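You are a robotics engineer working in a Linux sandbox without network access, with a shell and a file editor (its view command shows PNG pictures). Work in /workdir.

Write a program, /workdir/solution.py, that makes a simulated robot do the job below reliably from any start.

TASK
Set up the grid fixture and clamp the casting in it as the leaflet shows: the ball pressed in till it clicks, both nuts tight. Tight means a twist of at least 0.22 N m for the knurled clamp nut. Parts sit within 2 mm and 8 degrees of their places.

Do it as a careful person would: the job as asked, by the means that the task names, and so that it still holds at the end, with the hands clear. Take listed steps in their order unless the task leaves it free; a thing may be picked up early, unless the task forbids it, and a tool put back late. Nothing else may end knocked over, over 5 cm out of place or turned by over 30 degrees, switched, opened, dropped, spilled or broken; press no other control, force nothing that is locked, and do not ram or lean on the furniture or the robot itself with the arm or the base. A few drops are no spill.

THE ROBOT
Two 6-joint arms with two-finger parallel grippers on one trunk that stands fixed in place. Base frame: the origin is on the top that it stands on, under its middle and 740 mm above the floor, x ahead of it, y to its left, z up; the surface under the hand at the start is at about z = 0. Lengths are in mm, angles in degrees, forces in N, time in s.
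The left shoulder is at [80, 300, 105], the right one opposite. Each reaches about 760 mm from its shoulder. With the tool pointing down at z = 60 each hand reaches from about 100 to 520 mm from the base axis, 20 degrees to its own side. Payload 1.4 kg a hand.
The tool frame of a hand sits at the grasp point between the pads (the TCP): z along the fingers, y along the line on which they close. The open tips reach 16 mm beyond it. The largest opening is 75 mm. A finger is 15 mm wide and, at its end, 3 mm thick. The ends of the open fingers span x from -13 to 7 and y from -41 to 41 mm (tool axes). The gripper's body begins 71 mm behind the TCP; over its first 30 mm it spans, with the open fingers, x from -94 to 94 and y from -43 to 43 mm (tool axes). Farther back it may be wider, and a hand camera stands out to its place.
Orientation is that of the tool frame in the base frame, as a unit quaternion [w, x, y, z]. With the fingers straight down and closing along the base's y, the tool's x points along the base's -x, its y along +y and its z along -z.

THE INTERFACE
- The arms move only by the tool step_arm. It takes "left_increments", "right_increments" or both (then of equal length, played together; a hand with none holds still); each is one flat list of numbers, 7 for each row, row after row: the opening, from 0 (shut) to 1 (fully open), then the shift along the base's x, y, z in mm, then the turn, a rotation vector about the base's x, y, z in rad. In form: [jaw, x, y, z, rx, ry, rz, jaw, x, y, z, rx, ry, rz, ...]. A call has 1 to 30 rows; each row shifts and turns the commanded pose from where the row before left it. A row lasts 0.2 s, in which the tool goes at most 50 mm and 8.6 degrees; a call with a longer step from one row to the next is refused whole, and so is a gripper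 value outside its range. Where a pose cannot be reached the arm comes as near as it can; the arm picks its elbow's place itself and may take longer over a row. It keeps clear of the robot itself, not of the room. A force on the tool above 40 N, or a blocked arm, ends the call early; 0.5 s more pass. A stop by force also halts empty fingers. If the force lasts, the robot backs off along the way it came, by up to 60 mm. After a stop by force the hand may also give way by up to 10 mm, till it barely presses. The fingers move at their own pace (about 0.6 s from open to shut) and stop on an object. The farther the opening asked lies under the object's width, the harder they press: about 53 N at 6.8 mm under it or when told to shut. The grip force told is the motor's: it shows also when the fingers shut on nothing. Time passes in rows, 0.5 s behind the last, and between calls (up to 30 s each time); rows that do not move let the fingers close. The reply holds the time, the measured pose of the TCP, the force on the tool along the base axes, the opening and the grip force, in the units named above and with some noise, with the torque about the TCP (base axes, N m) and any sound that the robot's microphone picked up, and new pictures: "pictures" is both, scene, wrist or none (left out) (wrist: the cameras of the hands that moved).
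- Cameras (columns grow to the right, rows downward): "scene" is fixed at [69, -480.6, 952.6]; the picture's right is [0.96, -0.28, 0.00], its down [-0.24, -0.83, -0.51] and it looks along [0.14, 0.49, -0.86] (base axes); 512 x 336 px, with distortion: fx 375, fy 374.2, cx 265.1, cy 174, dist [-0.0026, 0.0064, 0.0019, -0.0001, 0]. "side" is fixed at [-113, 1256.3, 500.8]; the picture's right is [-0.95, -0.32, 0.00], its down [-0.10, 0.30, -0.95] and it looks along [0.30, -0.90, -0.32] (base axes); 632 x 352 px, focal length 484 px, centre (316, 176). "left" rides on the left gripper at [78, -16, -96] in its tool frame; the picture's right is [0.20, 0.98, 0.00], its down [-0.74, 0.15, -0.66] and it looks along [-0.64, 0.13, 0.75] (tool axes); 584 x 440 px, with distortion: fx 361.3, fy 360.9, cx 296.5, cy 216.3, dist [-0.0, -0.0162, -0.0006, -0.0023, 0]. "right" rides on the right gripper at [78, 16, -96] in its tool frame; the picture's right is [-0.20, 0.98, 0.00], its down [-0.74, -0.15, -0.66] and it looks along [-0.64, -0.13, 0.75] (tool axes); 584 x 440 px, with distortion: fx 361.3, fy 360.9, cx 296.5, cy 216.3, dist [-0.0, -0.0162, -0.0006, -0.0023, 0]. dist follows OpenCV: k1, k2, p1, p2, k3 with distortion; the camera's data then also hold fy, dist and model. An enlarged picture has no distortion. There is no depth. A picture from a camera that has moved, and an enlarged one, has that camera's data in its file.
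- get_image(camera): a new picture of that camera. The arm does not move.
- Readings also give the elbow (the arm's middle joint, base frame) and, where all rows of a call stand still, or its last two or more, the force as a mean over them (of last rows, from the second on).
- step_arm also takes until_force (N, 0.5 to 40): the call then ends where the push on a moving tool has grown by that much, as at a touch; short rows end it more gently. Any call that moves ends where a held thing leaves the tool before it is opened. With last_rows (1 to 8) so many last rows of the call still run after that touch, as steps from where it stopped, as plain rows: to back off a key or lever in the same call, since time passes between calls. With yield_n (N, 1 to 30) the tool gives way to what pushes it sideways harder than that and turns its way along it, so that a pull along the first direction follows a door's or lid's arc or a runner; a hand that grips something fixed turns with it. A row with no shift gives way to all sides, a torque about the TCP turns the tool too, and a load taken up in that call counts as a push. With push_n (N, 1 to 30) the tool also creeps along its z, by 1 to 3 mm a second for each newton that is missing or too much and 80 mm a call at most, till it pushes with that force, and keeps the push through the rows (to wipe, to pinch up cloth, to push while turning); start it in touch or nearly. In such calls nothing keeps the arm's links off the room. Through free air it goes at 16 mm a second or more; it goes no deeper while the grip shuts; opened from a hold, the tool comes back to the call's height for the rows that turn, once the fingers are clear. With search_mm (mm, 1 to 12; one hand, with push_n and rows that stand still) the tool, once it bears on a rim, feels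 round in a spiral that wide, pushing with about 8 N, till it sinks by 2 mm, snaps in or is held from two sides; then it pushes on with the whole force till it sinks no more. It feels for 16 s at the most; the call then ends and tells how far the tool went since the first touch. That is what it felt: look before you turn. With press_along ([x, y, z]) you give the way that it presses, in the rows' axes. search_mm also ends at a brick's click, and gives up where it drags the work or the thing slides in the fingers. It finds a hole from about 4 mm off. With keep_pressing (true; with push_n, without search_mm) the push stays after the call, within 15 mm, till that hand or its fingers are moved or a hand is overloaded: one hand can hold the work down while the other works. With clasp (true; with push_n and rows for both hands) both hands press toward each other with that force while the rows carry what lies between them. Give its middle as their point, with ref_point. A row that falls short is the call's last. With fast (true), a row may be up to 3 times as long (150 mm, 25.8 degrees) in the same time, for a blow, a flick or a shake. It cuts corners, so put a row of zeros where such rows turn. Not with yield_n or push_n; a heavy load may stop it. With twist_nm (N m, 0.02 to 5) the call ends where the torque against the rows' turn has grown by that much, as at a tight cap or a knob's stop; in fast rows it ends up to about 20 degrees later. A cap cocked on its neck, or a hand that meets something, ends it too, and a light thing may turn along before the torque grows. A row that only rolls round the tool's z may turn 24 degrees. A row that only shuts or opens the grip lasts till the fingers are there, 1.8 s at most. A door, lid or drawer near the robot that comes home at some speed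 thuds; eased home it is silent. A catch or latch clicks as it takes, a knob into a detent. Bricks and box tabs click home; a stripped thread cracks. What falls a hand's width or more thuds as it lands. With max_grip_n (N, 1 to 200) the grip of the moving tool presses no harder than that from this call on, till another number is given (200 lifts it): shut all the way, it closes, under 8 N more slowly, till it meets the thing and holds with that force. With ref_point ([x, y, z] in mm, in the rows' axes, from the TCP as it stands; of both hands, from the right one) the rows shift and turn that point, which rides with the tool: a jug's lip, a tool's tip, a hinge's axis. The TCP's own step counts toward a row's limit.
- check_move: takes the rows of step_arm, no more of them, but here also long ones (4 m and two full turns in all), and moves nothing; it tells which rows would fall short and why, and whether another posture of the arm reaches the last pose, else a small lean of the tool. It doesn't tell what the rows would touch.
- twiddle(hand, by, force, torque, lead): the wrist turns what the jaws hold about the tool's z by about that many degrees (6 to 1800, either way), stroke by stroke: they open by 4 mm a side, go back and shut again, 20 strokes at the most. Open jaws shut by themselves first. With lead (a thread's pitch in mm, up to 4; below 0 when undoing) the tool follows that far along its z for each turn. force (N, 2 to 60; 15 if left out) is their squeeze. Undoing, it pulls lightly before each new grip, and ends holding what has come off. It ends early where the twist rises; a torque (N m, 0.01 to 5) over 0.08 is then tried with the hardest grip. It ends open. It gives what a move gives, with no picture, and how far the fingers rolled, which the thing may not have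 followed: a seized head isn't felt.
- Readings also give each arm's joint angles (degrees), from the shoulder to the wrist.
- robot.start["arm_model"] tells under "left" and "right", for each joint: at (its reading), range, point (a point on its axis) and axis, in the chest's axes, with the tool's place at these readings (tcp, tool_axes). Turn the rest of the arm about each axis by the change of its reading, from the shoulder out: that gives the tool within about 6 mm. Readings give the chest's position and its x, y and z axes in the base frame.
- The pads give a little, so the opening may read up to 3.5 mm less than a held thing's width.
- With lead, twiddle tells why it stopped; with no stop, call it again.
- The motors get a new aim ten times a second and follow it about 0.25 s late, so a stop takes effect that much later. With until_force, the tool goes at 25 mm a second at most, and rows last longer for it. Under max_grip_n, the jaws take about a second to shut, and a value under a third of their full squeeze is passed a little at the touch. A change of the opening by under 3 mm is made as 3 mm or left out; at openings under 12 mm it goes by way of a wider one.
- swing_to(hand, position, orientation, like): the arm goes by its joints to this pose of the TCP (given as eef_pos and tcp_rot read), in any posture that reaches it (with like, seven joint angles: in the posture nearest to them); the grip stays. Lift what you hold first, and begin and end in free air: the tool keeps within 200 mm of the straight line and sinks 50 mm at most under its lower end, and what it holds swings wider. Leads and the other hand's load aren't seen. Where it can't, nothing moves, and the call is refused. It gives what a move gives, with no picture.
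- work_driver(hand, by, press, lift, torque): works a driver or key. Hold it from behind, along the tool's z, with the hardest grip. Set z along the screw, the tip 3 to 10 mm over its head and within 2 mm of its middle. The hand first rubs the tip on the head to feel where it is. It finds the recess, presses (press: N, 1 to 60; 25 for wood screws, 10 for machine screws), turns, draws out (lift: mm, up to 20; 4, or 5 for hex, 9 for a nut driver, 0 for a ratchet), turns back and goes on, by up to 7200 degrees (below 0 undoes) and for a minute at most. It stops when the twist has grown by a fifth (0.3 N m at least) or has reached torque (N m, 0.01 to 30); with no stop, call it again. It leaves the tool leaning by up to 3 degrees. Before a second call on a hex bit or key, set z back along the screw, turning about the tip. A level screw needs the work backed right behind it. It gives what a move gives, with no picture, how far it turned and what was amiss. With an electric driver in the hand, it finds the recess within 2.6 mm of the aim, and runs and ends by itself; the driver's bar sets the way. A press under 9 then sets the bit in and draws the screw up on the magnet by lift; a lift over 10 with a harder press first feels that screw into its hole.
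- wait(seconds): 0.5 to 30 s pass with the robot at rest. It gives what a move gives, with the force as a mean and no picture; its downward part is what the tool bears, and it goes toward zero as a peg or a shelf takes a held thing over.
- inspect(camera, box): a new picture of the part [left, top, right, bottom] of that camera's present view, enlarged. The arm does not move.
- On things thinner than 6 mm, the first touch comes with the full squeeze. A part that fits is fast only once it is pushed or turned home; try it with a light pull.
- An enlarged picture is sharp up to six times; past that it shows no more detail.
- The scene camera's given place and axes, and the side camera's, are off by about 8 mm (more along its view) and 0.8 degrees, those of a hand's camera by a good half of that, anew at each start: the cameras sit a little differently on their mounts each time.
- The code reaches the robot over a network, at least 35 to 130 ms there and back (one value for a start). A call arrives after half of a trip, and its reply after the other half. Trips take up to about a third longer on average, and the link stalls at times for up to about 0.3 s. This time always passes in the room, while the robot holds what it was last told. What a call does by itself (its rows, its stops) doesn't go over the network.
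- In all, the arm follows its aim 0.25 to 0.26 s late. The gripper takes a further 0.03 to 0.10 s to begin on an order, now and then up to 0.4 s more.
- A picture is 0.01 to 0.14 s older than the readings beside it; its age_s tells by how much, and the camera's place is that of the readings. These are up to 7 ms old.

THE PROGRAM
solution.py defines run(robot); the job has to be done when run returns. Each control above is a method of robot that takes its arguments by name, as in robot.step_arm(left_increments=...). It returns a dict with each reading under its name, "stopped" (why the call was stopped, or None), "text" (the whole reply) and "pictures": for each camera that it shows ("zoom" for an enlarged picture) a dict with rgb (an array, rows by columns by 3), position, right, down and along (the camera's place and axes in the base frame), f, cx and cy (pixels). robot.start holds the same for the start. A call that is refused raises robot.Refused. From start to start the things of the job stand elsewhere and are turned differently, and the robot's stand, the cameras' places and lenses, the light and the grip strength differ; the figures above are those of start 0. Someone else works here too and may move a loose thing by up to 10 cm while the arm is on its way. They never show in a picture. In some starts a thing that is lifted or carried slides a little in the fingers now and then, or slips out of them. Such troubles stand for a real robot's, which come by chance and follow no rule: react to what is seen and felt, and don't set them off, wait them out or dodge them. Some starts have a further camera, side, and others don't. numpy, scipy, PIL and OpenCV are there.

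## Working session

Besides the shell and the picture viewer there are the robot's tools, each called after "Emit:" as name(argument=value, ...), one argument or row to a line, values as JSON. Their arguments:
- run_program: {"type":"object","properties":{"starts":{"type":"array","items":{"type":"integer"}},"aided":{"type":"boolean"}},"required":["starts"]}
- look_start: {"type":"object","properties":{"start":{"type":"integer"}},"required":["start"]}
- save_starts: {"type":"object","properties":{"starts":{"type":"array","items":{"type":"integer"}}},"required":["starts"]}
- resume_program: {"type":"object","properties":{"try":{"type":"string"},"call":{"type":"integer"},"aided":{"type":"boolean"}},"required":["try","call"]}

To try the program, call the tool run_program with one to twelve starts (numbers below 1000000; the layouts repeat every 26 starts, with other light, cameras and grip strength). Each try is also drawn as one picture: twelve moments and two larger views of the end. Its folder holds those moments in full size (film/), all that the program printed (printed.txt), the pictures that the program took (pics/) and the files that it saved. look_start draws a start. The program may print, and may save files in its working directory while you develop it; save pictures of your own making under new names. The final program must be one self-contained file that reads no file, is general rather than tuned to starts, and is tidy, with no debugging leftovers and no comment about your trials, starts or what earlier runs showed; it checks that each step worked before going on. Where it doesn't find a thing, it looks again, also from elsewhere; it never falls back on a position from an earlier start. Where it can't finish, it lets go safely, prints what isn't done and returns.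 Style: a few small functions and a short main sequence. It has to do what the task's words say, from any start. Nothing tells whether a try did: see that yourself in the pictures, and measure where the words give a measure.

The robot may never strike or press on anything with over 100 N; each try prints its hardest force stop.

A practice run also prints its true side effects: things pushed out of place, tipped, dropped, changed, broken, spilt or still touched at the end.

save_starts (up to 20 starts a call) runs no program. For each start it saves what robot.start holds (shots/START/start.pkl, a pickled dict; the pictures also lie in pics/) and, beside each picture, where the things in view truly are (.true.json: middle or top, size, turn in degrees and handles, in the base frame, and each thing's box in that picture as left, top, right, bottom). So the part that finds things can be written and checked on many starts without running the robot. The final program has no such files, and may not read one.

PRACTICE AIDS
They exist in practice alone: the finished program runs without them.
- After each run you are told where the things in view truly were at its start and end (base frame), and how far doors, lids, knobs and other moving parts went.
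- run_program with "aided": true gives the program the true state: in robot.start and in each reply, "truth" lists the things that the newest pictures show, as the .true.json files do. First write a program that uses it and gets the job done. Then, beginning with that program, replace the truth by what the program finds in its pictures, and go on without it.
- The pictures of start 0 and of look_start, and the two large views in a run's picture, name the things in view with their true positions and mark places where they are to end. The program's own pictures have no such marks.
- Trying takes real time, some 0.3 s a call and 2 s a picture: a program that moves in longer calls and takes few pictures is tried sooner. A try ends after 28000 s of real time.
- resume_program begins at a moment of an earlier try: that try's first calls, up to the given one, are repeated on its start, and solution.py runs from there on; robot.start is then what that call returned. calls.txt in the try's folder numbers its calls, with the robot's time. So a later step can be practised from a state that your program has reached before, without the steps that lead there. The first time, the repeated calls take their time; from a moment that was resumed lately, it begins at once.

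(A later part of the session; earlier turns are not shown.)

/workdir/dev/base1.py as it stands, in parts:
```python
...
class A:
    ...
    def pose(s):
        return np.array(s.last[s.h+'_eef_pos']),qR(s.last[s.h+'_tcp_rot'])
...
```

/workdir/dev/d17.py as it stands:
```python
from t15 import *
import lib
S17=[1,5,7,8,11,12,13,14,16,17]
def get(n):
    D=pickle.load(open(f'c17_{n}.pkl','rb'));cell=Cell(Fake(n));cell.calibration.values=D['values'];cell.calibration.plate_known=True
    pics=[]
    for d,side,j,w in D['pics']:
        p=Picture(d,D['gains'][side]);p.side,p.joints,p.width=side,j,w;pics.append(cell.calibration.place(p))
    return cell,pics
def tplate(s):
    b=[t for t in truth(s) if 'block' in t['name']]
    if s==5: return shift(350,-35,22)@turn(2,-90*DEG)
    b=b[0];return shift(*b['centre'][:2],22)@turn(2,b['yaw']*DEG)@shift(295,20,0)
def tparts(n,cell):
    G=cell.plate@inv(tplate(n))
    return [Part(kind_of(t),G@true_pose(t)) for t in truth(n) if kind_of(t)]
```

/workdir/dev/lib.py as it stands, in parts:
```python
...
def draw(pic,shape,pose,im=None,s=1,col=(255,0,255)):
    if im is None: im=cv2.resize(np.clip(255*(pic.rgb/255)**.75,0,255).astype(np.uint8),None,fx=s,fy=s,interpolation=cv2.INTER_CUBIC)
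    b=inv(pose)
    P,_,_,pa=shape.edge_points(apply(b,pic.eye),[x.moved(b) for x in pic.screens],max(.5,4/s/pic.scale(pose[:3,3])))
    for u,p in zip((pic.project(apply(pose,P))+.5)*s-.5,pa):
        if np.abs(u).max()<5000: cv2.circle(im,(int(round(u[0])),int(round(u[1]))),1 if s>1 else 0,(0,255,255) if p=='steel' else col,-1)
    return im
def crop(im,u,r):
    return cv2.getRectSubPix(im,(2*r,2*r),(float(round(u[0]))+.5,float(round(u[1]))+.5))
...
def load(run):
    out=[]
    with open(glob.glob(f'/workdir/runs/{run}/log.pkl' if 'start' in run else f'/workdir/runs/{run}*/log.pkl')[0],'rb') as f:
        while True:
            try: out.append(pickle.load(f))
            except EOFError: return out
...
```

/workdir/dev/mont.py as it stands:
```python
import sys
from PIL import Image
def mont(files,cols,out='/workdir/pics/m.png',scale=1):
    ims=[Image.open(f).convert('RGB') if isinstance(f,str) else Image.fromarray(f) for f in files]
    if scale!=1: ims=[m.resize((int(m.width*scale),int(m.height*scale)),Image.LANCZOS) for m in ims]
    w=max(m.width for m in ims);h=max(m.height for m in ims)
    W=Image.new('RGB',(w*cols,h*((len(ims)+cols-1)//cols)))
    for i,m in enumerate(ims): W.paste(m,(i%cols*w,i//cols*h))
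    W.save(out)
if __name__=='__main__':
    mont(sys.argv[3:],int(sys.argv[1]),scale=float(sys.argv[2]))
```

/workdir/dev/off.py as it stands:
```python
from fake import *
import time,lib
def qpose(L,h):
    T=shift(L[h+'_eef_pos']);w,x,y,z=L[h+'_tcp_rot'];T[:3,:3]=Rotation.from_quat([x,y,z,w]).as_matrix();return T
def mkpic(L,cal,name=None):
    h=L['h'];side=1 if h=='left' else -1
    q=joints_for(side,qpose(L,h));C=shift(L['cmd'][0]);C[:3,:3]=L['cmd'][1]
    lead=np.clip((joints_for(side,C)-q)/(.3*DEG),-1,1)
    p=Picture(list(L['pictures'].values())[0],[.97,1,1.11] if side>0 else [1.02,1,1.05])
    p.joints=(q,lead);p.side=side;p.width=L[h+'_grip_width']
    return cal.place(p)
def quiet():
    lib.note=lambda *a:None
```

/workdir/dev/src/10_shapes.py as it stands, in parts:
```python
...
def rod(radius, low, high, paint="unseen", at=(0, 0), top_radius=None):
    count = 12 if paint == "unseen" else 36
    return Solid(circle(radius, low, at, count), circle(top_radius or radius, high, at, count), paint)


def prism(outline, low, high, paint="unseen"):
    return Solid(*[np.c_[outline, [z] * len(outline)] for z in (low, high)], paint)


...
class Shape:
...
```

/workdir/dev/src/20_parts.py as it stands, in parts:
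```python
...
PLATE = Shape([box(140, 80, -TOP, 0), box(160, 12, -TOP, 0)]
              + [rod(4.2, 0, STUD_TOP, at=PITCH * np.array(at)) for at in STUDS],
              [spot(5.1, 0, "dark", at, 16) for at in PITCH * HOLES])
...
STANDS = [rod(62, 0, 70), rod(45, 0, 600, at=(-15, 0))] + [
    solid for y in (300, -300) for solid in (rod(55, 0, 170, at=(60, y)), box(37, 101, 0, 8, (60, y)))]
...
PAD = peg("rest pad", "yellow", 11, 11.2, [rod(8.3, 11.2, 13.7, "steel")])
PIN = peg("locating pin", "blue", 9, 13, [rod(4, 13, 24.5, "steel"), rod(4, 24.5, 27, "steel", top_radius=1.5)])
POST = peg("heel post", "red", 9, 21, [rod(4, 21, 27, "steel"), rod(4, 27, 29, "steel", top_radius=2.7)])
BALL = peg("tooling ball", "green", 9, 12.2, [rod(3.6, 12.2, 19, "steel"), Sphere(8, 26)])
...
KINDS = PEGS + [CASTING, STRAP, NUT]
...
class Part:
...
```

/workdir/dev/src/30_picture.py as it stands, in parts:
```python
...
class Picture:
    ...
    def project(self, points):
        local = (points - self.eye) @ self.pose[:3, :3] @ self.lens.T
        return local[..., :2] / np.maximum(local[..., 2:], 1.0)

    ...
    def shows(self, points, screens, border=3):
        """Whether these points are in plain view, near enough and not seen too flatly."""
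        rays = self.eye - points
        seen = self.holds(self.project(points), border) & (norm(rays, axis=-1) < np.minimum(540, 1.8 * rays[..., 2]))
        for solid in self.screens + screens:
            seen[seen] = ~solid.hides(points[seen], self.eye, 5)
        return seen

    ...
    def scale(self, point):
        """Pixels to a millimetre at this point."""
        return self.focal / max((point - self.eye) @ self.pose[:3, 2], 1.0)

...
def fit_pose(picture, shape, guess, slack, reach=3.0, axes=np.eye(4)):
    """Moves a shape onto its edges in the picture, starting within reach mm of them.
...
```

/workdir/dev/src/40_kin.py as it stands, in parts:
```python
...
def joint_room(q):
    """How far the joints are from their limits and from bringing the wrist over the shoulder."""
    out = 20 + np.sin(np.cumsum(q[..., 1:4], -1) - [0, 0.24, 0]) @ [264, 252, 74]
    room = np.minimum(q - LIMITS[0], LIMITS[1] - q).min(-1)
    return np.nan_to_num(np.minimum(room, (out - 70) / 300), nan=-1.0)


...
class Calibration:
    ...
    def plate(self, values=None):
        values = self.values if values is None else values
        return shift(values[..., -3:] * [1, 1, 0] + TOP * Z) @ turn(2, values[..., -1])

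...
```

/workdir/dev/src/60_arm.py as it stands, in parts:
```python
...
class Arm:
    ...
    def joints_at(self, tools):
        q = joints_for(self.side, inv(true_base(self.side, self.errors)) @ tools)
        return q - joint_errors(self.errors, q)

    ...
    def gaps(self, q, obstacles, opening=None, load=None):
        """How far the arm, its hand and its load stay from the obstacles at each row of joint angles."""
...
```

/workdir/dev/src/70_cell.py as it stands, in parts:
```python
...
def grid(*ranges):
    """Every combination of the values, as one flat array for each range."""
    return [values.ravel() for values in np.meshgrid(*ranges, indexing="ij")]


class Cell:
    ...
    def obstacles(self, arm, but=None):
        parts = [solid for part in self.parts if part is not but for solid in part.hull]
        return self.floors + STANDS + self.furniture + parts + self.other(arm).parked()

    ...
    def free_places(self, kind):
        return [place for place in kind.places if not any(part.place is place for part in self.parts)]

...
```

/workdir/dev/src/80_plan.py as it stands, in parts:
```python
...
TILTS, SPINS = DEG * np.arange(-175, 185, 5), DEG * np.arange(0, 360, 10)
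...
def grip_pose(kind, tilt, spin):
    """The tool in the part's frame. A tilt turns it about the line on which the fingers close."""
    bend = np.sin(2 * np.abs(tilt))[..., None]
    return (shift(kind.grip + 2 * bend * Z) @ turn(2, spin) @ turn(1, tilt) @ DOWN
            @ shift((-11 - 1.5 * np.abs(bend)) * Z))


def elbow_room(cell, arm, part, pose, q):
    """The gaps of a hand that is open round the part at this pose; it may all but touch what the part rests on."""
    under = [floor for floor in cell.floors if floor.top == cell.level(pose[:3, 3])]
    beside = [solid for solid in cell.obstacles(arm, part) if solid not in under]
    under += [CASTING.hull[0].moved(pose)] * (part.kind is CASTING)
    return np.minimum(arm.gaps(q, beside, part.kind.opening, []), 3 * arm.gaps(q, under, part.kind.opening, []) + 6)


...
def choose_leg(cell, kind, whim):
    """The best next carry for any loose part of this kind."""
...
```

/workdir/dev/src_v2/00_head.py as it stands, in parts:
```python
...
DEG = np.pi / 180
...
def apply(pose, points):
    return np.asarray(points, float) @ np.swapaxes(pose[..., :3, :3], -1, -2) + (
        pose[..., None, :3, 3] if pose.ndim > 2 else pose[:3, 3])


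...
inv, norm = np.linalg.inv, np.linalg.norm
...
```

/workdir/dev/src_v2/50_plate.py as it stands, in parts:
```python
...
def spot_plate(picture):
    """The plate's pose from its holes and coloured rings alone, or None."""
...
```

View /workdir/start0/pics/000_scene.png

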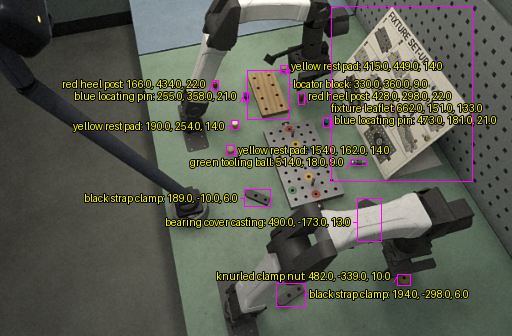

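```bash
cd /workdir/dev; cat lib.py t15.py; cat > t39.py <<'EOF'
from d17 import *
def world(n):
    cell,_=get(n)
    cell.floors,cell.furniture,ps=pickle.load(open(f'w_{n}.pkl','rb'))
    cell.parts=[Part(KINDS[k],p,s) for k,p,s in ps]
    for a in cell.arms: a.aim=a.rest
    return cell
if __name__=='__main__':
  for n in map(int,sys.argv[1:]):
    cell=world(n);print('== start',n)
    for kind in KINDS:
        while cell.free_places(kind):
            t=time.time()
            try: leg=choose_leg(cell,kind,0)
            except Trouble as e: print('TROUBLE',e);break
            leg.part.pose=leg.target;leg.part.place=leg.place
            if time.time()-t>2: print('   took',round(time.time()-t,1))
EOF
export OMP_NUM_THREADS=1 OPENBLAS_NUM_THREADS=1; (python3 t39.py 1 5 7 8 11 > /tmp/a.txt 2>&1 &  python3 t39.py 12 13 14 16 17 > /tmp/b.txt 2>&1; wait); cat /tmp/a.txt /tmp/b.txt
```

```text
import glob,os,pickle,sys
_d=os.path.dirname(os.path.abspath(__file__))
for _f in sorted(glob.glob(_d+'/src/*.py')):
    exec(compile(open(_f).read(),_f,'exec'))
from mont import mont
np.set_printoptions(precision=2,suppress=True,linewidth=170)
def draw(pic,shape,pose,im=None,s=1,col=(255,0,255)):
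    if im is None: im=cv2.resize(np.clip(255*(pic.rgb/255)**.75,0,255).astype(np.uint8),None,fx=s,fy=s,interpolation=cv2.INTER_CUBIC)
    b=inv(pose)
    P,_,_,pa=shape.edge_points(apply(b,pic.eye),[x.moved(b) for x in pic.screens],max(.5,4/s/pic.scale(pose[:3,3])))
    for u,p in zip((pic.project(apply(pose,P))+.5)*s-.5,pa):
        if np.abs(u).max()<5000: cv2.circle(im,(int(round(u[0])),int(round(u[1]))),1 if s>1 else 0,(0,255,255) if p=='steel' else col,-1)
    return im
def crop(im,u,r):
    return cv2.getRectSubPix(im,(2*r,2*r),(float(round(u[0]))+.5,float(round(u[1]))+.5))
def note(*a): print(*a)
def tw(a,b): return difference(a,b)*[1,1,1,1/DEG,1/DEG,1/DEG]
def load(run):
    out=[]
    with open(glob.glob(f'/workdir/runs/{run}/log.pkl' if 'start' in run else f'/workdir/runs/{run}*/log.pkl')[0],'rb') as f:
        while True:
            try: out.append(pickle.load(f))
            except EOFError: return out
def dec(r):
    return {**r,'pictures':{c:{**p,'rgb':cv2.imdecode(p['rgb'],1)} for c,p in r.get('pictures',{}).items()}}
def gam(m,g=.75): return np.clip(255*(np.clip(m,0,255)/255)**g,0,255).astype(np.uint8)
from off import *
import json
def truth(s):
    T={}
    for f in glob.glob(f'../shots/{s}/pics/*.true.json'):
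        for t in json.load(open(f))['things']: T[(t['name'],tuple(t['centre']))]=t
    return list(T.values())
def kind_of(t): return next((k for k in KINDS if k.name.split()[-1]==t['name'].split()[-1]),None)
def true_pose(t):
    k=kind_of(t);T=shift(*t['centre'][:2],0)@turn(2,t['yaw']*DEG)
    if t['tilt']==90: return T@shift(-10 if k is BALL else 0,0,0)@k.rests[1]
    if t['tilt']==180: return T@k.rests[2]
    return T@(shift(3.5,0,0) if k is STRAP else k.rests[0])
def mkcell(s,off=(0,0)):
    cell=Cell(Fake(s));T=truth(s)
    b=[t for t in T if 'block' in t['name']][0];lf=[t for t in T if 'leaf' in t['name']]
    yaw=-45 if b['yaw']==-45 else -90
    P=shift(*b['centre'][:2],0)@turn(2,yaw*DEG)@shift(270+off[0],20+off[1],0)
    cell.calibration.values[-3:]=*P[:2,3],yaw*DEG
    cell.furniture=[x.moved(cell.plate) for x in PLATE.solids]+[BLOCK.moved(shift(*b['centre'][:2],0)@turn(2,b['yaw']*DEG))]
    if lf: cell.furniture.append(LEAFLET.moved(shift(*lf[0]['centre'][:2],0)@turn(2,(lf[0]['yaw']+90)*DEG)@shift(-100,0,0)))
    cell.parts=[Part(kind_of(t),true_pose(t)) for t in T if kind_of(t)]
    return cell
if __name__=='__main__':
  quiet()
  for s in map(int,sys.argv[1:]):
    cell=mkcell(s);out=[];t=time.time()
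    for k in KINDS:
        for place in k.places:
            free=[p for p in cell.parts if p.kind is k and not p.seated]
            legs=[(plan_leg(cell,p,place),p) for p in free];leg,p=min(legs,key=lambda x:x[0].cost);txt=''
            for n in range(4):
                if leg.cost>60: leg=plan_leg(cell,p,place,2)
                txt+=f"{leg.arm.name[0]}{leg.cost:.0f}"+('' if leg.final else '>'+'TP'[int(leg.target[2,3]>25)]+'lu'[int(leg.target[2,2]>.5)])
                if leg.final or leg.cost==np.inf: break
                p.pose=leg.target;leg=plan_leg(cell,p,place)
            out.append(k.name.split()[-1][:3]+':'+txt);p.pose=cell.plate@place;p.seated=True
    print(s,round(time.time()-t),' '.join(out),flush=True)
== start 1
leg rest pad 18 left from [220.76 206.86  20.53] 1 tilt 5 to [313.6  -30.54  22.  ] 1 tilt 5
leg rest pad 23 left from [461.26 139.66  21.1 ] 1 tilt 5 to [342.38  30.06  22.  ] 1 tilt 5
leg rest pad 62 left from [425.27 281.47  11.12] 0 tilt 19 to [ 197.26 -212.92   11.  ] 0 tilt 20
   took 8.4
leg rest pad 31 right from [ 197.12 -205.93   11.  ] 0 tilt 35 to [344.81 -89.92  22.  ] 1 tilt 55
leg locating pin 18 left from [313.   434.94  20.98] 1 tilt 5 to [372.98   0.67  22.  ] 1 tilt 5
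leg locating pin 20 left from [199.07 329.65  20.92] 1 tilt 15 to [374.2  -59.32  22.  ] 1 tilt 15
leg heel post 26 left from [225.65 139.82  20.41] 1 tilt 0 to [341.17  90.04  22.  ] 1 tilt 0
leg heel post 29 left from [410.57 233.21  20.74] 1 tilt 30 to [ 346.02 -149.91   22.  ] 1 tilt 30
Traceback (most recent call last):
  File "/workdir/dev/t39.py", line 14, in <module>
    try: leg=choose_leg(cell,kind,0)
             ~~~~~~~~~~^^^^^^^^^^^^^
  File "/workdir/dev/src/80_plan.py", line 104, in choose_leg
    note("leg", kind.name, round(leg.cost), leg.arm.name, "from", leg.part.body, round(leg.part.pose[2, 2]), "tilt", round(np.arccos(-(leg.part.pose @ leg.grip)[2, 2]) / DEG), "to", leg.target[:3, 3], round(leg.target[2, 2]), "tilt", round(np.arccos(-(leg.target @ leg.release)[2, 2]) / DEG))
                           ~~~~~^^^^^^^^^^
OverflowError: cannot convert float infinity to integer
== start 12
leg rest pad 18 right from [220.41  38.24  21.12] 1 tilt 10 to [ 323.76 -149.42   22.  ] 1 tilt 10
leg rest pad 22 right from [181.52 -96.4   21.07] 1 tilt 0 to [356.21 -90.7   22.  ] 1 tilt 0
leg rest pad 27 right from [444.34 128.63  20.69] 1 tilt 35 to [ 351.26 -210.6    22.  ] 1 tilt 35
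leg locating pin 18 right from [ 211.89 -196.92   20.62] 1 tilt 0 to [ 382.47 -181.86   22.  ] 1 tilt 0
leg locating pin 21 right from [478.31  -2.57  20.95] 1 tilt 20 to [ 384.95 -121.91   22.  ] 1 tilt 20
leg heel post 26 right from [ 207.64 -156.98   20.83] 1 tilt 5 to [358.68 -30.75  22.  ] 1 tilt 5
leg heel post 51 left from [455.34 229.22  21.02] 1 tilt 45 to [ 348.79 -270.55   22.  ] 1 tilt 45
leg tooling ball 116 left from [341.    18.62   8.54] 0 tilt 39 to [ 198.92 -264.37    9.  ] 0 tilt 40
   took 8.4
leg tooling ball 31 right from [ 198.63 -271.36    9.  ] 0 tilt 35 to [ 290.08 -238.1    22.  ] 1 tilt 55
leg casting 18 right from [ 412.29 -414.77   15.81] 1 tilt 5 to [ 353.73 -150.65   36.  ] 1 tilt 5
leg strap clamp 18 right from [ 361.82 -591.84    6.9 ] 1 tilt 0 to [ 350.03 -240.58   43.  ] 1 tilt 0
leg strap clamp 20 right from [ 254.83 -455.32    6.18] 1 tilt 5 to [357.44 -60.73  43.  ] 1 tilt 5
leg clamp nut 17 right from [ 274.3  -350.8    13.83] 1 tilt 0 to [ 350.03 -240.58   62.  ] 1 tilt 0
leg clamp nut 17 right from [ 100.68 -498.77   13.55] 1 tilt 5 to [357.44 -60.73  62.  ] 1 tilt 5
== start 13
leg rest pad 18 left from [225.27 581.45  20.95] 1 tilt 10 to [325.76 160.74  22.  ] 1 tilt 10
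leg rest pad 22 left from [175.1  218.85  21.07] 1 tilt 0 to [354.86 100.29  22.  ] 1 tilt 0
leg rest pad 23 left from [491.09 460.64  21.04] 1 tilt 10 to [356.66 220.28  22.  ] 1 tilt 10
leg locating pin 18 left from [246.88 408.11  20.88] 1 tilt 5 to [386.21 189.83  22.  ] 1 tilt 5
leg locating pin 24 left from [580.18 504.    20.92] 1 tilt 30 to [385.31 129.84  22.  ] 1 tilt 30
leg heel post 26 left from [508.21 260.28  20.73] 1 tilt 10 to [353.96  40.3   22.  ] 1 tilt 10
leg heel post 39 left from [448.07 217.41  20.66] 1 tilt 0 to [357.57 280.27  22.  ] 1 tilt 0
leg tooling ball 32 left from [475.23 382.32   8.85] 0 tilt 46 to [294.41  71.2   22.  ] 1 tilt 45
leg casting 18 left from [155.85 100.34  16.23] 1 tilt 10 to [355.76 160.29  36.  ] 1 tilt 10
leg strap clamp 18 left from [175.45 -54.05   7.81] 1 tilt 0 to [357.12 250.28  43.  ] 1 tilt 0
leg strap clamp 34 left from [499.34 138.52   6.09] 1 tilt 0 to [354.41  70.3   43.  ] 1 tilt 0
leg clamp nut 18 right from [ 290.72 -189.93   12.41] 1 tilt 15 to [354.41  70.3   62.  ] 1 tilt 15
leg clamp nut 20 left from [ 432.7  -121.95   12.62] 1 tilt 30 to [357.12 250.28  62.  ] 1 tilt 30
== start 14
leg rest pad 18 right from [ 296.83 -183.25   20.94] 1 tilt 10 to [ 392.2  -143.53   22.  ] 1 tilt 10
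leg rest pad 23 left from [218.94 168.08  20.95] 1 tilt 15 to [369.17 -80.52  22.  ] 1 tilt 15
leg rest pad 43 left from [103.39 179.04  20.7 ] 1 tilt 40 to [ 456.42 -162.91   22.  ] 1 tilt 40
leg locating pin 18 right from [102.38 -57.37  20.91] 1 tilt 5 to [411.58 -79.31  22.  ] 1 tilt 5
leg locating pin 18 right from [112.08  -8.2   20.89] 1 tilt 10 to [ 455.21 -120.5    22.  ] 1 tilt 10
leg heel post 26 left from [286.45 101.42  20.4 ] 1 tilt 5 to [325.55 -39.33  22.  ] 1 tilt 5
leg heel post 27 right from [ 236.86 -184.72   20.73] 1 tilt 15 to [ 500.04 -204.1    22.  ] 1 tilt 15
leg tooling ball 61 left from [469.13  -6.45   9.11] 0 tilt 21 to [ 178.94 -107.19    9.  ] 0 tilt 20
   took 5.4
leg tooling ball 31 right from [ 184.03 -112.      9.  ] 0 tilt 35 to [ 437.04 -227.13   22.  ] 1 tilt 55
leg casting 18 right from [ 334.34 -306.51   15.75] 1 tilt 10 to [ 412.8  -121.72   36.  ] 1 tilt 10
leg strap clamp 19 right from [ 452.38 -402.36    6.47] 1 tilt 5 to [347.36 -59.92  43.  ] 1 tilt 5
TROUBLE no loose strap clamp is to be seen
leg clamp nut 19 right from [ 582.13 -376.83   12.94] 1 tilt 25 to [347.36 -59.92  62.  ] 1 tilt 25
leg clamp nut 22 right from [ 639.15 -507.9    13.1 ] 1 tilt 40 to [ 478.23 -183.51   62.  ] 1 tilt 40
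== start 16
leg rest pad 18 right from [ 415.67 -299.89   20.74] 1 tilt 10 to [ 402.56 -137.56   22.  ] 1 tilt 10
leg rest pad 22 right from [ 257.52 -183.25   20.8 ] 1 tilt 5 to [378.72 -74.86  22.  ] 1 tilt 5
leg rest pad 23 right from [401.3   55.12  20.94] 1 tilt 15 to [ 467.03 -156.12   22.  ] 1 tilt 15
leg locating pin 19 right from [ 77.38 -83.57  21.08] 1 tilt 10 to [421.11 -73.1   22.  ] 1 tilt 10
leg locating pin 19 right from [328.61 102.35  20.94] 1 tilt 15 to [ 465.26 -113.73   22.  ] 1 tilt 15
leg heel post 26 left from [256.85 178.83  20.87] 1 tilt 5 to [334.57 -34.23  22.  ] 1 tilt 5
leg heel post 29 right from [418.59 100.51  20.55] 1 tilt 25 to [ 511.18 -196.75   22.  ] 1 tilt 25
leg tooling ball 29 right from [554.03 -40.28   8.72] 0 tilt 44 to [ 448.47 -220.58   22.  ] 1 tilt 45
leg casting 21 right from [ 623.56 -259.74   16.06] 1 tilt 35 to [ 422.88 -115.49   36.  ] 1 tilt 35
leg strap clamp 21 right from [ 424.23 -412.63    6.44] 1 tilt 20 to [ 489.1  -176.43   43.  ] 1 tilt 20
leg strap clamp 46 right from [ 662.03 -452.76    6.85] 1 tilt 45 to [356.65 -54.54  43.  ] 1 tilt 45
leg clamp nut 17 right from [ 498.22 -301.04   13.39] 1 tilt 10 to [356.65 -54.54  62.  ] 1 tilt 10
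leg clamp nut 18 right from [ 555.8  -431.19   13.59] 1 tilt 20 to [ 489.1  -176.43   62.  ] 1 tilt 20
== start 17
leg rest pad 18 right from [420.91 -45.1   21.19] 1 tilt 10 to [ 310.37 -239.92   22.  ] 1 tilt 10
leg rest pad 22 right from [ 148.09 -178.99   20.97] 1 tilt 0 to [ 340.47 -179.97   22.  ] 1 tilt 0
leg rest pad 26 right from [400.74 146.97  21.16] 1 tilt 30 to [ 340.28 -299.97   22.  ] 1 tilt 30
leg locating pin 18 right from [ 198.6  -130.25   20.97] 1 tilt 0 to [ 370.33 -270.01   22.  ] 1 tilt 0
leg locating pin 27 right from [537.75   8.82  20.93] 1 tilt 30 to [ 370.42 -210.01   22.  ] 1 tilt 30
leg heel post 26 right from [123.18 -31.54  20.72] 1 tilt 0 to [ 340.56 -119.97   22.  ] 1 tilt 0
leg heel post 28 right from [495.96 -35.12  20.75] 1 tilt 20 to [ 340.19 -359.97   22.  ] 1 tilt 20
leg tooling ball 54 right from [472.1   33.48   8.94] 0 tilt 44 to [ 280.23 -329.87   22.  ] 1 tilt 45
leg casting 19 right from [ 431.46 -529.67   16.81] 1 tilt 5 to [ 340.37 -239.97   36.  ] 1 tilt 5
leg strap clamp 19 right from [ 415.94 -666.78    7.35] 1 tilt 20 to [ 340.23 -329.97   43.  ] 1 tilt 20
leg strap clamp 20 right from [ 135.61 -599.69    6.46] 1 tilt 5 to [ 340.51 -149.97   43.  ] 1 tilt 5
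leg clamp nut 17 right from [ 329.83 -461.76   13.67] 1 tilt 0 to [ 340.51 -149.97   62.  ] 1 tilt 0
leg clamp nut 17 right from [ 487.54 -256.87   13.44] 1 tilt 5 to [ 340.23 -329.97   62.  ] 1 tilt 5
```

```bash
cd /workdir/dev; sed -i 's/kind.name, round(leg.cost), leg.arm.name/kind.name, np.round(leg.cost), leg.arm.name/' src/80_plan.py; cat > t40.py <<'EOF'
from t39 import *
n=int(sys.argv[1]);cell=world(n)
b=[p for p in cell.parts if p.kind is BALL][0]
B=inv(cell.plate)
print('ball body',apply(B,b.body),'axis',(B@b.pose)[:3,2],'origin',(B@b.pose)[:3,3])
print('block',apply(B,cell.floors[2].rings[0]))
for t in tparts(n,cell):
    if t.kind is BALL: print('true',apply(B,t.body),(B@t.pose)[:3,2])
for k in (PAD,PIN,POST):
    for p,pl in zip([p for p in cell.parts if p.kind is k],k.places): p.pose=cell.plate@pl;p.place=pl
tl,sp=grid(TILTS,SPINS)
tools=b.pose@grip_pose(BALL,tl,sp)
up=(tools[:,2,2]<-.5)&(np.abs(tools[:,2,1])<.36)
for arm in cell.arms:
    q=arm.joints_at(tools[up]);ok=joint_room(q)>0
    g=elbow_room(cell,arm,b,b.pose,q[ok])
    o=np.argsort(-g)[:8]
    print(arm.name,[(round(g[i],1),round(tl[up][ok][i]/DEG),round(sp[up][ok][i]/DEG),round(joint_room(q[ok][i])/DEG)) for i in o])
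    if len(o):
      for j,ob in enumerate(cell.obstacles(arm,b)):
        gg=arm.gaps(q[ok][o[:1]],[ob],BALL.opening,[])
        if gg<10: print('   ',j,gg,apply(B,ob.centre))
EOF
export OMP_NUM_THREADS=1 OPENBLAS_NUM_THREADS=1; python3 t40.py 1; python3 t40.py 12;(python3 t39.py 5 7  > /tmp/a.txt 2>&1 &  python3 t39.py 8 11 > /tmp/b.txt 2>&1; wait); cat /tmp/a.txt /tmp/b.txt | awk '$0~/==|TROU|took/ || $4>33 || $3>33'
```

```text
ball body [-178.91  -15.78  -13.03] axis [ 0.38 -0.92  0.01] origin [-181.58   -9.31  -13.09]
block [[-199.   25.  -22.]
 [-389.   25.  -22.]
 [-389.  -67.  -22.]
 [-199.  -67.  -22.]]
true [-179.22  -16.26  -13.  ] [ 0.41 -0.91  0.  ]
left [(np.float64(-3.2), 45, 180, 37), (np.float64(-3.6), -70, 0, 6), (np.float64(-3.7), -75, 0, 3), (np.float64(-3.7), -80, 0, 1), (np.float64(-4.4), 50, 180, 38), (np.float64(-4.6), -70, 10, 5), (np.float64(-5.4), -65, 0, 8), (np.float64(-5.5), -75, 10, 2)]
    0 [1.89] [ -36.87 -342.92 -122.  ]
    1 [-2.6] [ -0.  -0. -11.]
    2 [-3.22] [-294.  -21.  -13.]
    10 [-3.04] [ -0.  -0. -11.]
    23 [-0.59] [ -94.22 -160.25  -16.92]
right [(np.float64(-3.2), 45, 180, 53), (np.float64(-4.4), 50, 180, 55), (np.float64(-4.4), 40, 180, 49), (np.float64(-5.6), 55, 180, 48), (np.float64(-6.1), 50, 170, 64), (np.float64(-6.2), 55, 170, 58), (np.float64(-6.4), 60, 170, 51), (np.float64(-6.5), 65, 170, 43)]
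    0 [1.89] [ -36.87 -342.92 -122.  ]
    1 [-2.6] [ -0.  -0. -11.]
    2 [-3.2] [-294.  -21.  -13.]
    10 [-3.05] [ -0.  -0. -11.]
ball body [-168.6   -19.7   -13.46] axis [ 1.   -0.08 -0.02] origin [-175.58  -19.16  -13.35]
block [[-199.   25.  -22.]
 [-389.   25.  -22.]
 [-389.  -67.  -22.]
 [-199.  -67.  -22.]]
true [-164.74  -17.01  -13.  ] [-0.09 -1.    0.  ]
left [(np.float64(0.7), 95, 170, 1), (np.float64(0.7), -130, 0, 48), (np.float64(0.7), -130, 10, 48), (np.float64(0.7), 100, 170, 3), (np.float64(0.7), 100, 180, 1), (np.float64(0.6), -130, 350, 42), (np.float64(0.0), -125, 10, 50), (np.float64(-0.5), 105, 180, 2)]
    0 [0.11] [-135.95 -359.64 -122.  ]
    2 [3.86] [-294.  -21.  -13.]
    10 [0.75] [  0.   0. -11.]
right [(np.float64(0.7), 100, 180, 2), (np.float64(0.6), 95, 180, 12), (np.float64(-0.3), 90, 190, 29), (np.float64(-0.5), 90, 180, 20), (np.float64(-0.7), 90, 170, 8), (np.float64(-1.3), 95, 190, 21), (np.float64(-1.9), 85, 190, 36), (np.float64(-2.5), 85, 180, 27)]
    0 [3.17] [-135.95 -359.64 -122.  ]
    2 [1.8] [-294.  -21.  -13.]
    10 [0.67] [  0.   0. -11.]
== start 5
leg rest pad 18.0 left from [228.44 166.44  20.8 ] 1 tilt 10 to [314.22 -39.82  22.  ] 1 tilt 10
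leg rest pad 22.0 left from [463.19 321.81  20.69] 1 tilt 5 to [345.38  19.58  22.  ] 1 tilt 5
leg rest pad 112.0 left from [260.6  366.52   6.38] -1 tilt 35 to [388.92 -56.28  33.  ] 0 tilt 55
   took 9.0
leg rest pad 58.0 right from [395.91 -56.41  33.  ] 0 tilt 5 to [ 190.75 -217.46   11.  ] 0 tilt 5
   took 8.9
leg rest pad 31.0 right from [ 190.88 -210.46   11.  ] 0 tilt 35 to [ 343.05 -100.39   22.  ] 1 tilt 55
leg locating pin 18.0 right from [206.28  82.53  20.97] 1 tilt 5 to [373.63 -70.98  22.  ] 1 tilt 5
leg locating pin 19.0 left from [287.85 148.98  21.13] 1 tilt 10 to [374.79 -10.99  22.  ] 1 tilt 10
leg heel post 26.0 left from [297.26 423.01  21.03] 1 tilt 0 to [346.55  79.57  22.  ] 1 tilt 0
leg heel post 29.0 left from [442.05 177.18  20.86] 1 tilt 30 to [ 341.88 -160.38   22.  ] 1 tilt 30
leg tooling ball 61.0 right from [502.02  15.06   8.51] 0 tilt 29 to [198.91 202.47   9.  ] 0 tilt 30
   took 7.6
leg tooling ball 31.0 left from [199.04 209.46   9.  ] 0 tilt 35 to [ 282.48 -129.22   22.  ] 1 tilt 55
leg casting 18.0 right from [ 442.41 -366.1    16.66] 1 tilt 10 to [344.22 -40.4   36.  ] 1 tilt 10
leg strap clamp 19.0 right from [ 226.59 -347.35    6.39] 1 tilt 5 to [ 342.47 -130.39   43.  ] 1 tilt 5
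leg strap clamp 19.0 left from [125.67 -30.55   6.15] 1 tilt 5 to [345.96  49.58  43.  ] 1 tilt 5
leg clamp nut 17.0 right from [  91.98 -127.23   13.7 ] 1 tilt 0 to [ 342.47 -130.39   62.  ] 1 tilt 0
leg clamp nut 18.0 right from [ 165.2  -425.56   13.48] 1 tilt 15 to [345.96  49.58  62.  ] 1 tilt 15
== start 7
leg rest pad 18.0 left from [471.62 139.65  21.05] 1 tilt 10 to [322.92 -37.51  22.  ] 1 tilt 10
leg rest pad 23.0 left from [413.58 130.79  20.94] 1 tilt 5 to [353.31  22.3   22.  ] 1 tilt 5
leg rest pad inf left from [323.58 115.48  21.09] 1 tilt 175 to [352.53 -97.7   22.  ] 1 tilt 175
TROUBLE the rest pad can't be gripped where it lies
leg locating pin 18.0 right from [497.65 -90.17  20.95] 1 tilt 15 to [382.72 -67.9   22.  ] 1 tilt 15
leg locating pin 40.0 left from [143.81 264.86  20.93] 1 tilt 20 to [383.11  -7.9   22.  ] 1 tilt 20
leg heel post 26.0 left from [301.63 470.64  20.75] 1 tilt 0 to [353.7   82.29  22.  ] 1 tilt 0
leg heel post 29.0 right from [236.95 208.72  21.06] 1 tilt 25 to [ 352.14 -157.7    22.  ] 1 tilt 25
leg tooling ball 54.0 left from [179.38  67.98   8.7 ] 0 tilt 45 to [138.71  83.7   14.  ] 1 tilt 45
   took 7.9
leg tooling ball 17.0 right from [138.71  83.7   21.  ] 1 tilt 5 to [ 292.33 -127.31   22.  ] 1 tilt 5
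leg casting 18.0 right from [ 415.9  -334.07   17.15] 1 tilt 10 to [352.92 -37.7   36.  ] 1 tilt 10
leg strap clamp 19.0 right from [ 284.02 -402.22    7.89] 1 tilt 20 to [353.51  52.3   43.  ] 1 tilt 20
leg strap clamp 26.0 right from [ 435.25 -215.4     6.07] 1 tilt 5 to [ 352.33 -127.7    43.  ] 1 tilt 5
leg clamp nut 17.0 right from [ 206.82 -131.42   13.56] 1 tilt 5 to [ 352.33 -127.7    62.  ] 1 tilt 5
leg clamp nut 19.0 right from [ 155.96 -288.16   13.35] 1 tilt 20 to [353.51  52.3   62.  ] 1 tilt 20
== start 8
leg rest pad 18.0 right from [ 251.47 -135.04   21.22] 1 tilt 10 to [ 396.02 -153.93   22.  ] 1 tilt 10
leg rest pad 23.0 left from [400.83  92.78  20.88] 1 tilt 20 to [374.92 -90.25  22.  ] 1 tilt 20
leg rest pad 23.0 right from [268.56  99.19  20.96] 1 tilt 15 to [ 459.62 -175.25   22.  ] 1 tilt 15
leg locating pin 21.0 right from [ 43.1  -98.66  20.91] 1 tilt 5 to [417.34 -90.32  22.  ] 1 tilt 5
leg locating pin 27.0 right from [386.59 176.29  20.9 ] 1 tilt 35 to [ 459.7  -132.82   22.  ] 1 tilt 35
leg heel post 26.0 left from [304.93 122.09  20.74] 1 tilt 10 to [332.56 -47.75  22.  ] 1 tilt 10
leg heel post 31.0 right from [230.63 249.96  20.76] 1 tilt 35 to [ 501.98 -217.75   22.  ] 1 tilt 35
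leg tooling ball 63.0 left from [522.32 -35.67   8.38] 0 tilt 34 to [ 222.63 -242.02    9.  ] 0 tilt 35
   took 6.7
leg tooling ball 31.0 right from [ 222.62 -249.02    9.  ] 0 tilt 35 to [ 438.3  -238.85   22.  ] 1 tilt 55
leg casting 24.0 right from [ 513.32 -496.84   15.93] 1 tilt 30 to [ 417.27 -132.75   36.  ] 1 tilt 30
leg strap clamp 20.0 right from [ 395.06 -348.09    6.13] 1 tilt 5 to [353.74 -69.    43.  ] 1 tilt 5
leg strap clamp 51.0 right from [ 604.94 -349.89    7.14] 1 tilt 20 to [ 480.8 -196.5   43. ] 1 tilt 20
leg clamp nut 17.0 right from [ 303.19 -286.13   13.3 ] 1 tilt 10 to [353.74 -69.    62.  ] 1 tilt 10
leg clamp nut 21.0 right from [ 572.44 -113.04   13.62] 1 tilt 25 to [ 480.8 -196.5   62. ] 1 tilt 25
== start 11
leg rest pad 18.0 right from [ 211.9  -126.91   21.04] 1 tilt 10 to [315.48 -90.24  22.  ] 1 tilt 10
leg rest pad 22.0 right from [241.3   71.19  20.83] 1 tilt 5 to [346.13 -30.57  22.  ] 1 tilt 5
leg rest pad 114.0 left from [488.94  46.81   6.69] -1 tilt 45 to [300.97 -45.08  33.  ] 0 tilt 45
   took 8.2
leg rest pad 60.0 right from [307.97 -45.15  33.  ] 0 tilt 5 to [ 193.51 -268.91   11.  ] 0 tilt 5
   took 8.1
leg rest pad 31.0 right from [ 193.59 -261.91   11.  ] 0 tilt 35 to [ 344.82 -150.56   22.  ] 1 tilt 55
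leg locating pin 18.0 right from [187.16  34.06  20.83] 1 tilt 0 to [ 375.15 -120.89   22.  ] 1 tilt 0
leg locating pin 20.0 left from [425.43 224.37  21.01] 1 tilt 15 to [375.8 -60.9  22. ] 1 tilt 15
leg heel post 26.0 left from [114.99 144.61  20.79] 1 tilt 5 to [346.79  29.43  22.  ] 1 tilt 5
leg heel post 31.0 right from [454.71 116.46  20.72] 1 tilt 35 to [ 344.16 -210.56   22.  ] 1 tilt 35
leg tooling ball 54.0 left from [129.3    8.01   8.63] 0 tilt 46 to [132.46  91.78  14.  ] 1 tilt 45
   took 8.4
leg tooling ball 17.0 right from [132.46  91.78  21.  ] 1 tilt 5 to [ 284.49 -179.9    22.  ] 1 tilt 5
leg casting 19.0 right from [ 407.59 -352.42   15.84] 1 tilt 5 to [345.48 -90.57  36.  ] 1 tilt 5
leg strap clamp 19.0 right from [ 244.96 -484.75    6.47] 1 tilt 10 to [346.46  -0.57  43.  ] 1 tilt 10
leg strap clamp 19.0 right from [ 281.59 -359.7     6.21] 1 tilt 5 to [ 344.49 -180.56   43.  ] 1 tilt 5
leg clamp nut 17.0 right from [ 331.54 -506.3    13.96] 1 tilt 0 to [ 344.49 -180.56   62.  ] 1 tilt 0
leg clamp nut 17.0 right from [ 495.6  -477.43   12.67] 1 tilt 10 to [346.46  -0.57  62.  ] 1 tilt 10
```

```bash
cd /workdir/dev; cat mont.py; cat > t41.py <<'EOF'
from t39 import *
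ims=[]
for n,pt in ((1,(-170,-10,-10)),(12,(-165,-10,-10)),(7,(-155,-20,-10))):
    cell,pics=get(n);P=apply(cell.plate,np.array(pt,float))
    ok=[p for p in pics if p.shows(P[None],STANDS,30)]
    ok.sort(key=lambda p:-p.scale(P))
    for p in ok[:4]:
        r=int(50*p.scale(P));ims.append(cv2.resize(gam(crop(p.rgb,p.project(P),r)),(300,300),interpolation=cv2.INTER_CUBIC))
mont(ims,4)
EOF
python3 t41.py
```

```text
import sys
from PIL import Image
def mont(files,cols,out='/workdir/pics/m.png',scale=1):
    ims=[Image.open(f).convert('RGB') if isinstance(f,str) else Image.fromarray(f) for f in files]
    if scale!=1: ims=[m.resize((int(m.width*scale),int(m.height*scale)),Image.LANCZOS) for m in ims]
    w=max(m.width for m in ims);h=max(m.height for m in ims)
    W=Image.new('RGB',(w*cols,h*((len(ims)+cols-1)//cols)))
    for i,m in enumerate(ims): W.paste(m,(i%cols*w,i//cols*h))
    W.save(out)
if __name__=='__main__':
    mont(sys.argv[3:],int(sys.argv[1]),scale=float(sys.argv[2]))
```

View /workdir/pics/m.png

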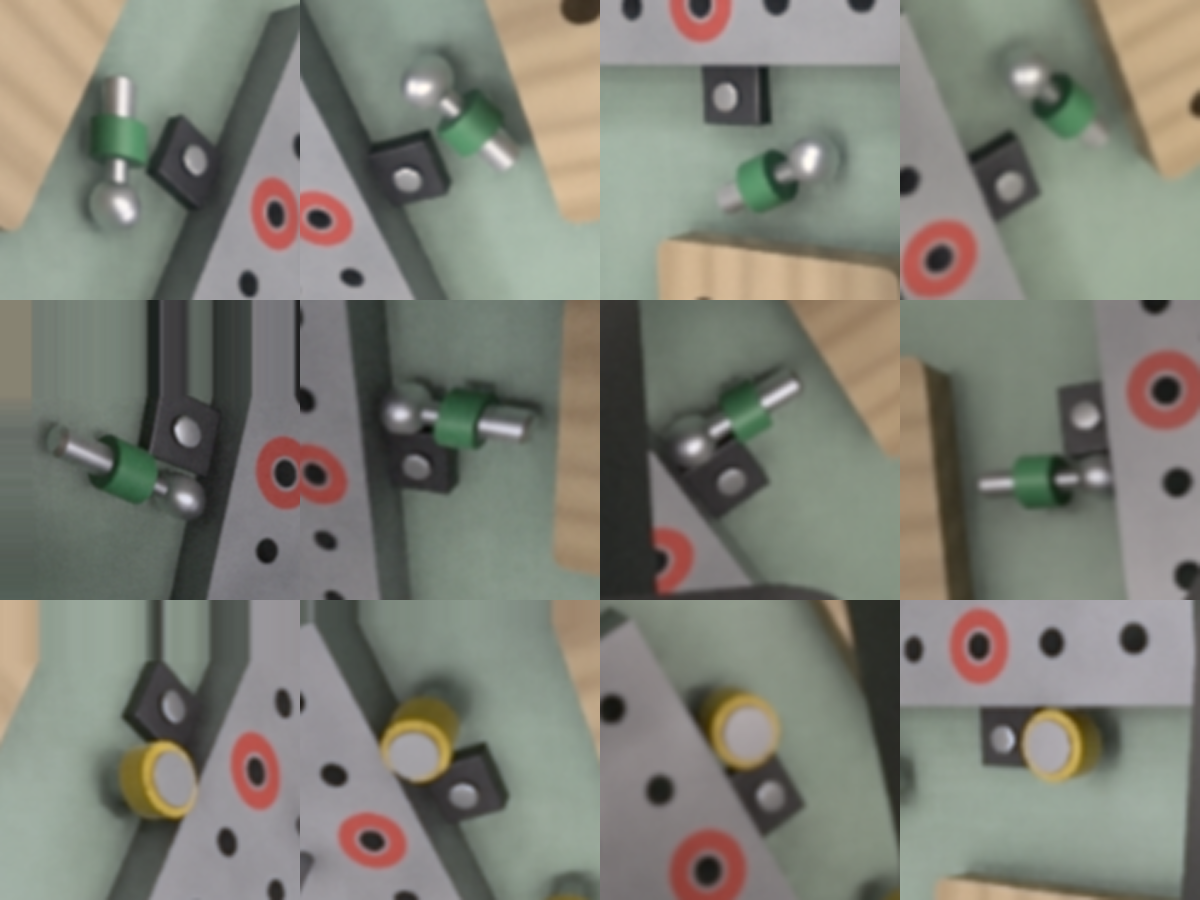

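```bash
cd /workdir/dev; cat > t42.py <<'EOF'
from t39 import *
ims=[]
S=Shape([prism(np.array([(1,1),(-1,1),(-1,-1),(1,-1)])*(10,10)+(-150,0),-22,-14,'dark'),rod(4,-14,-12,'steel',at=(-150,0))])
for n,pt in ((1,(-150,0,-15)),(7,(-150,0,-15)),(13,(-150,0,-15))):
    cell,pics=get(n);P=apply(cell.plate,np.array(pt,float))
    ok=[p for p in pics if p.shows(P[None],STANDS,30) and spot_plate(p) is not None]
    ok.sort(key=lambda p:-p.scale(P))
    for p in ok[:4]:
        f=fit_pose(p,PLATE,cell.plate,[3]*3+[DEG]*3,3)
        im=draw(p,S,f.pose,s=5)
        r=int(25*5*p.scale(P));ims.append(cv2.resize(crop(im,5*p.project(P),r),(300,300),interpolation=cv2.INTER_CUBIC))
mont(ims,4)
EOF
python3 t42.py
```

```text
(no output)
```

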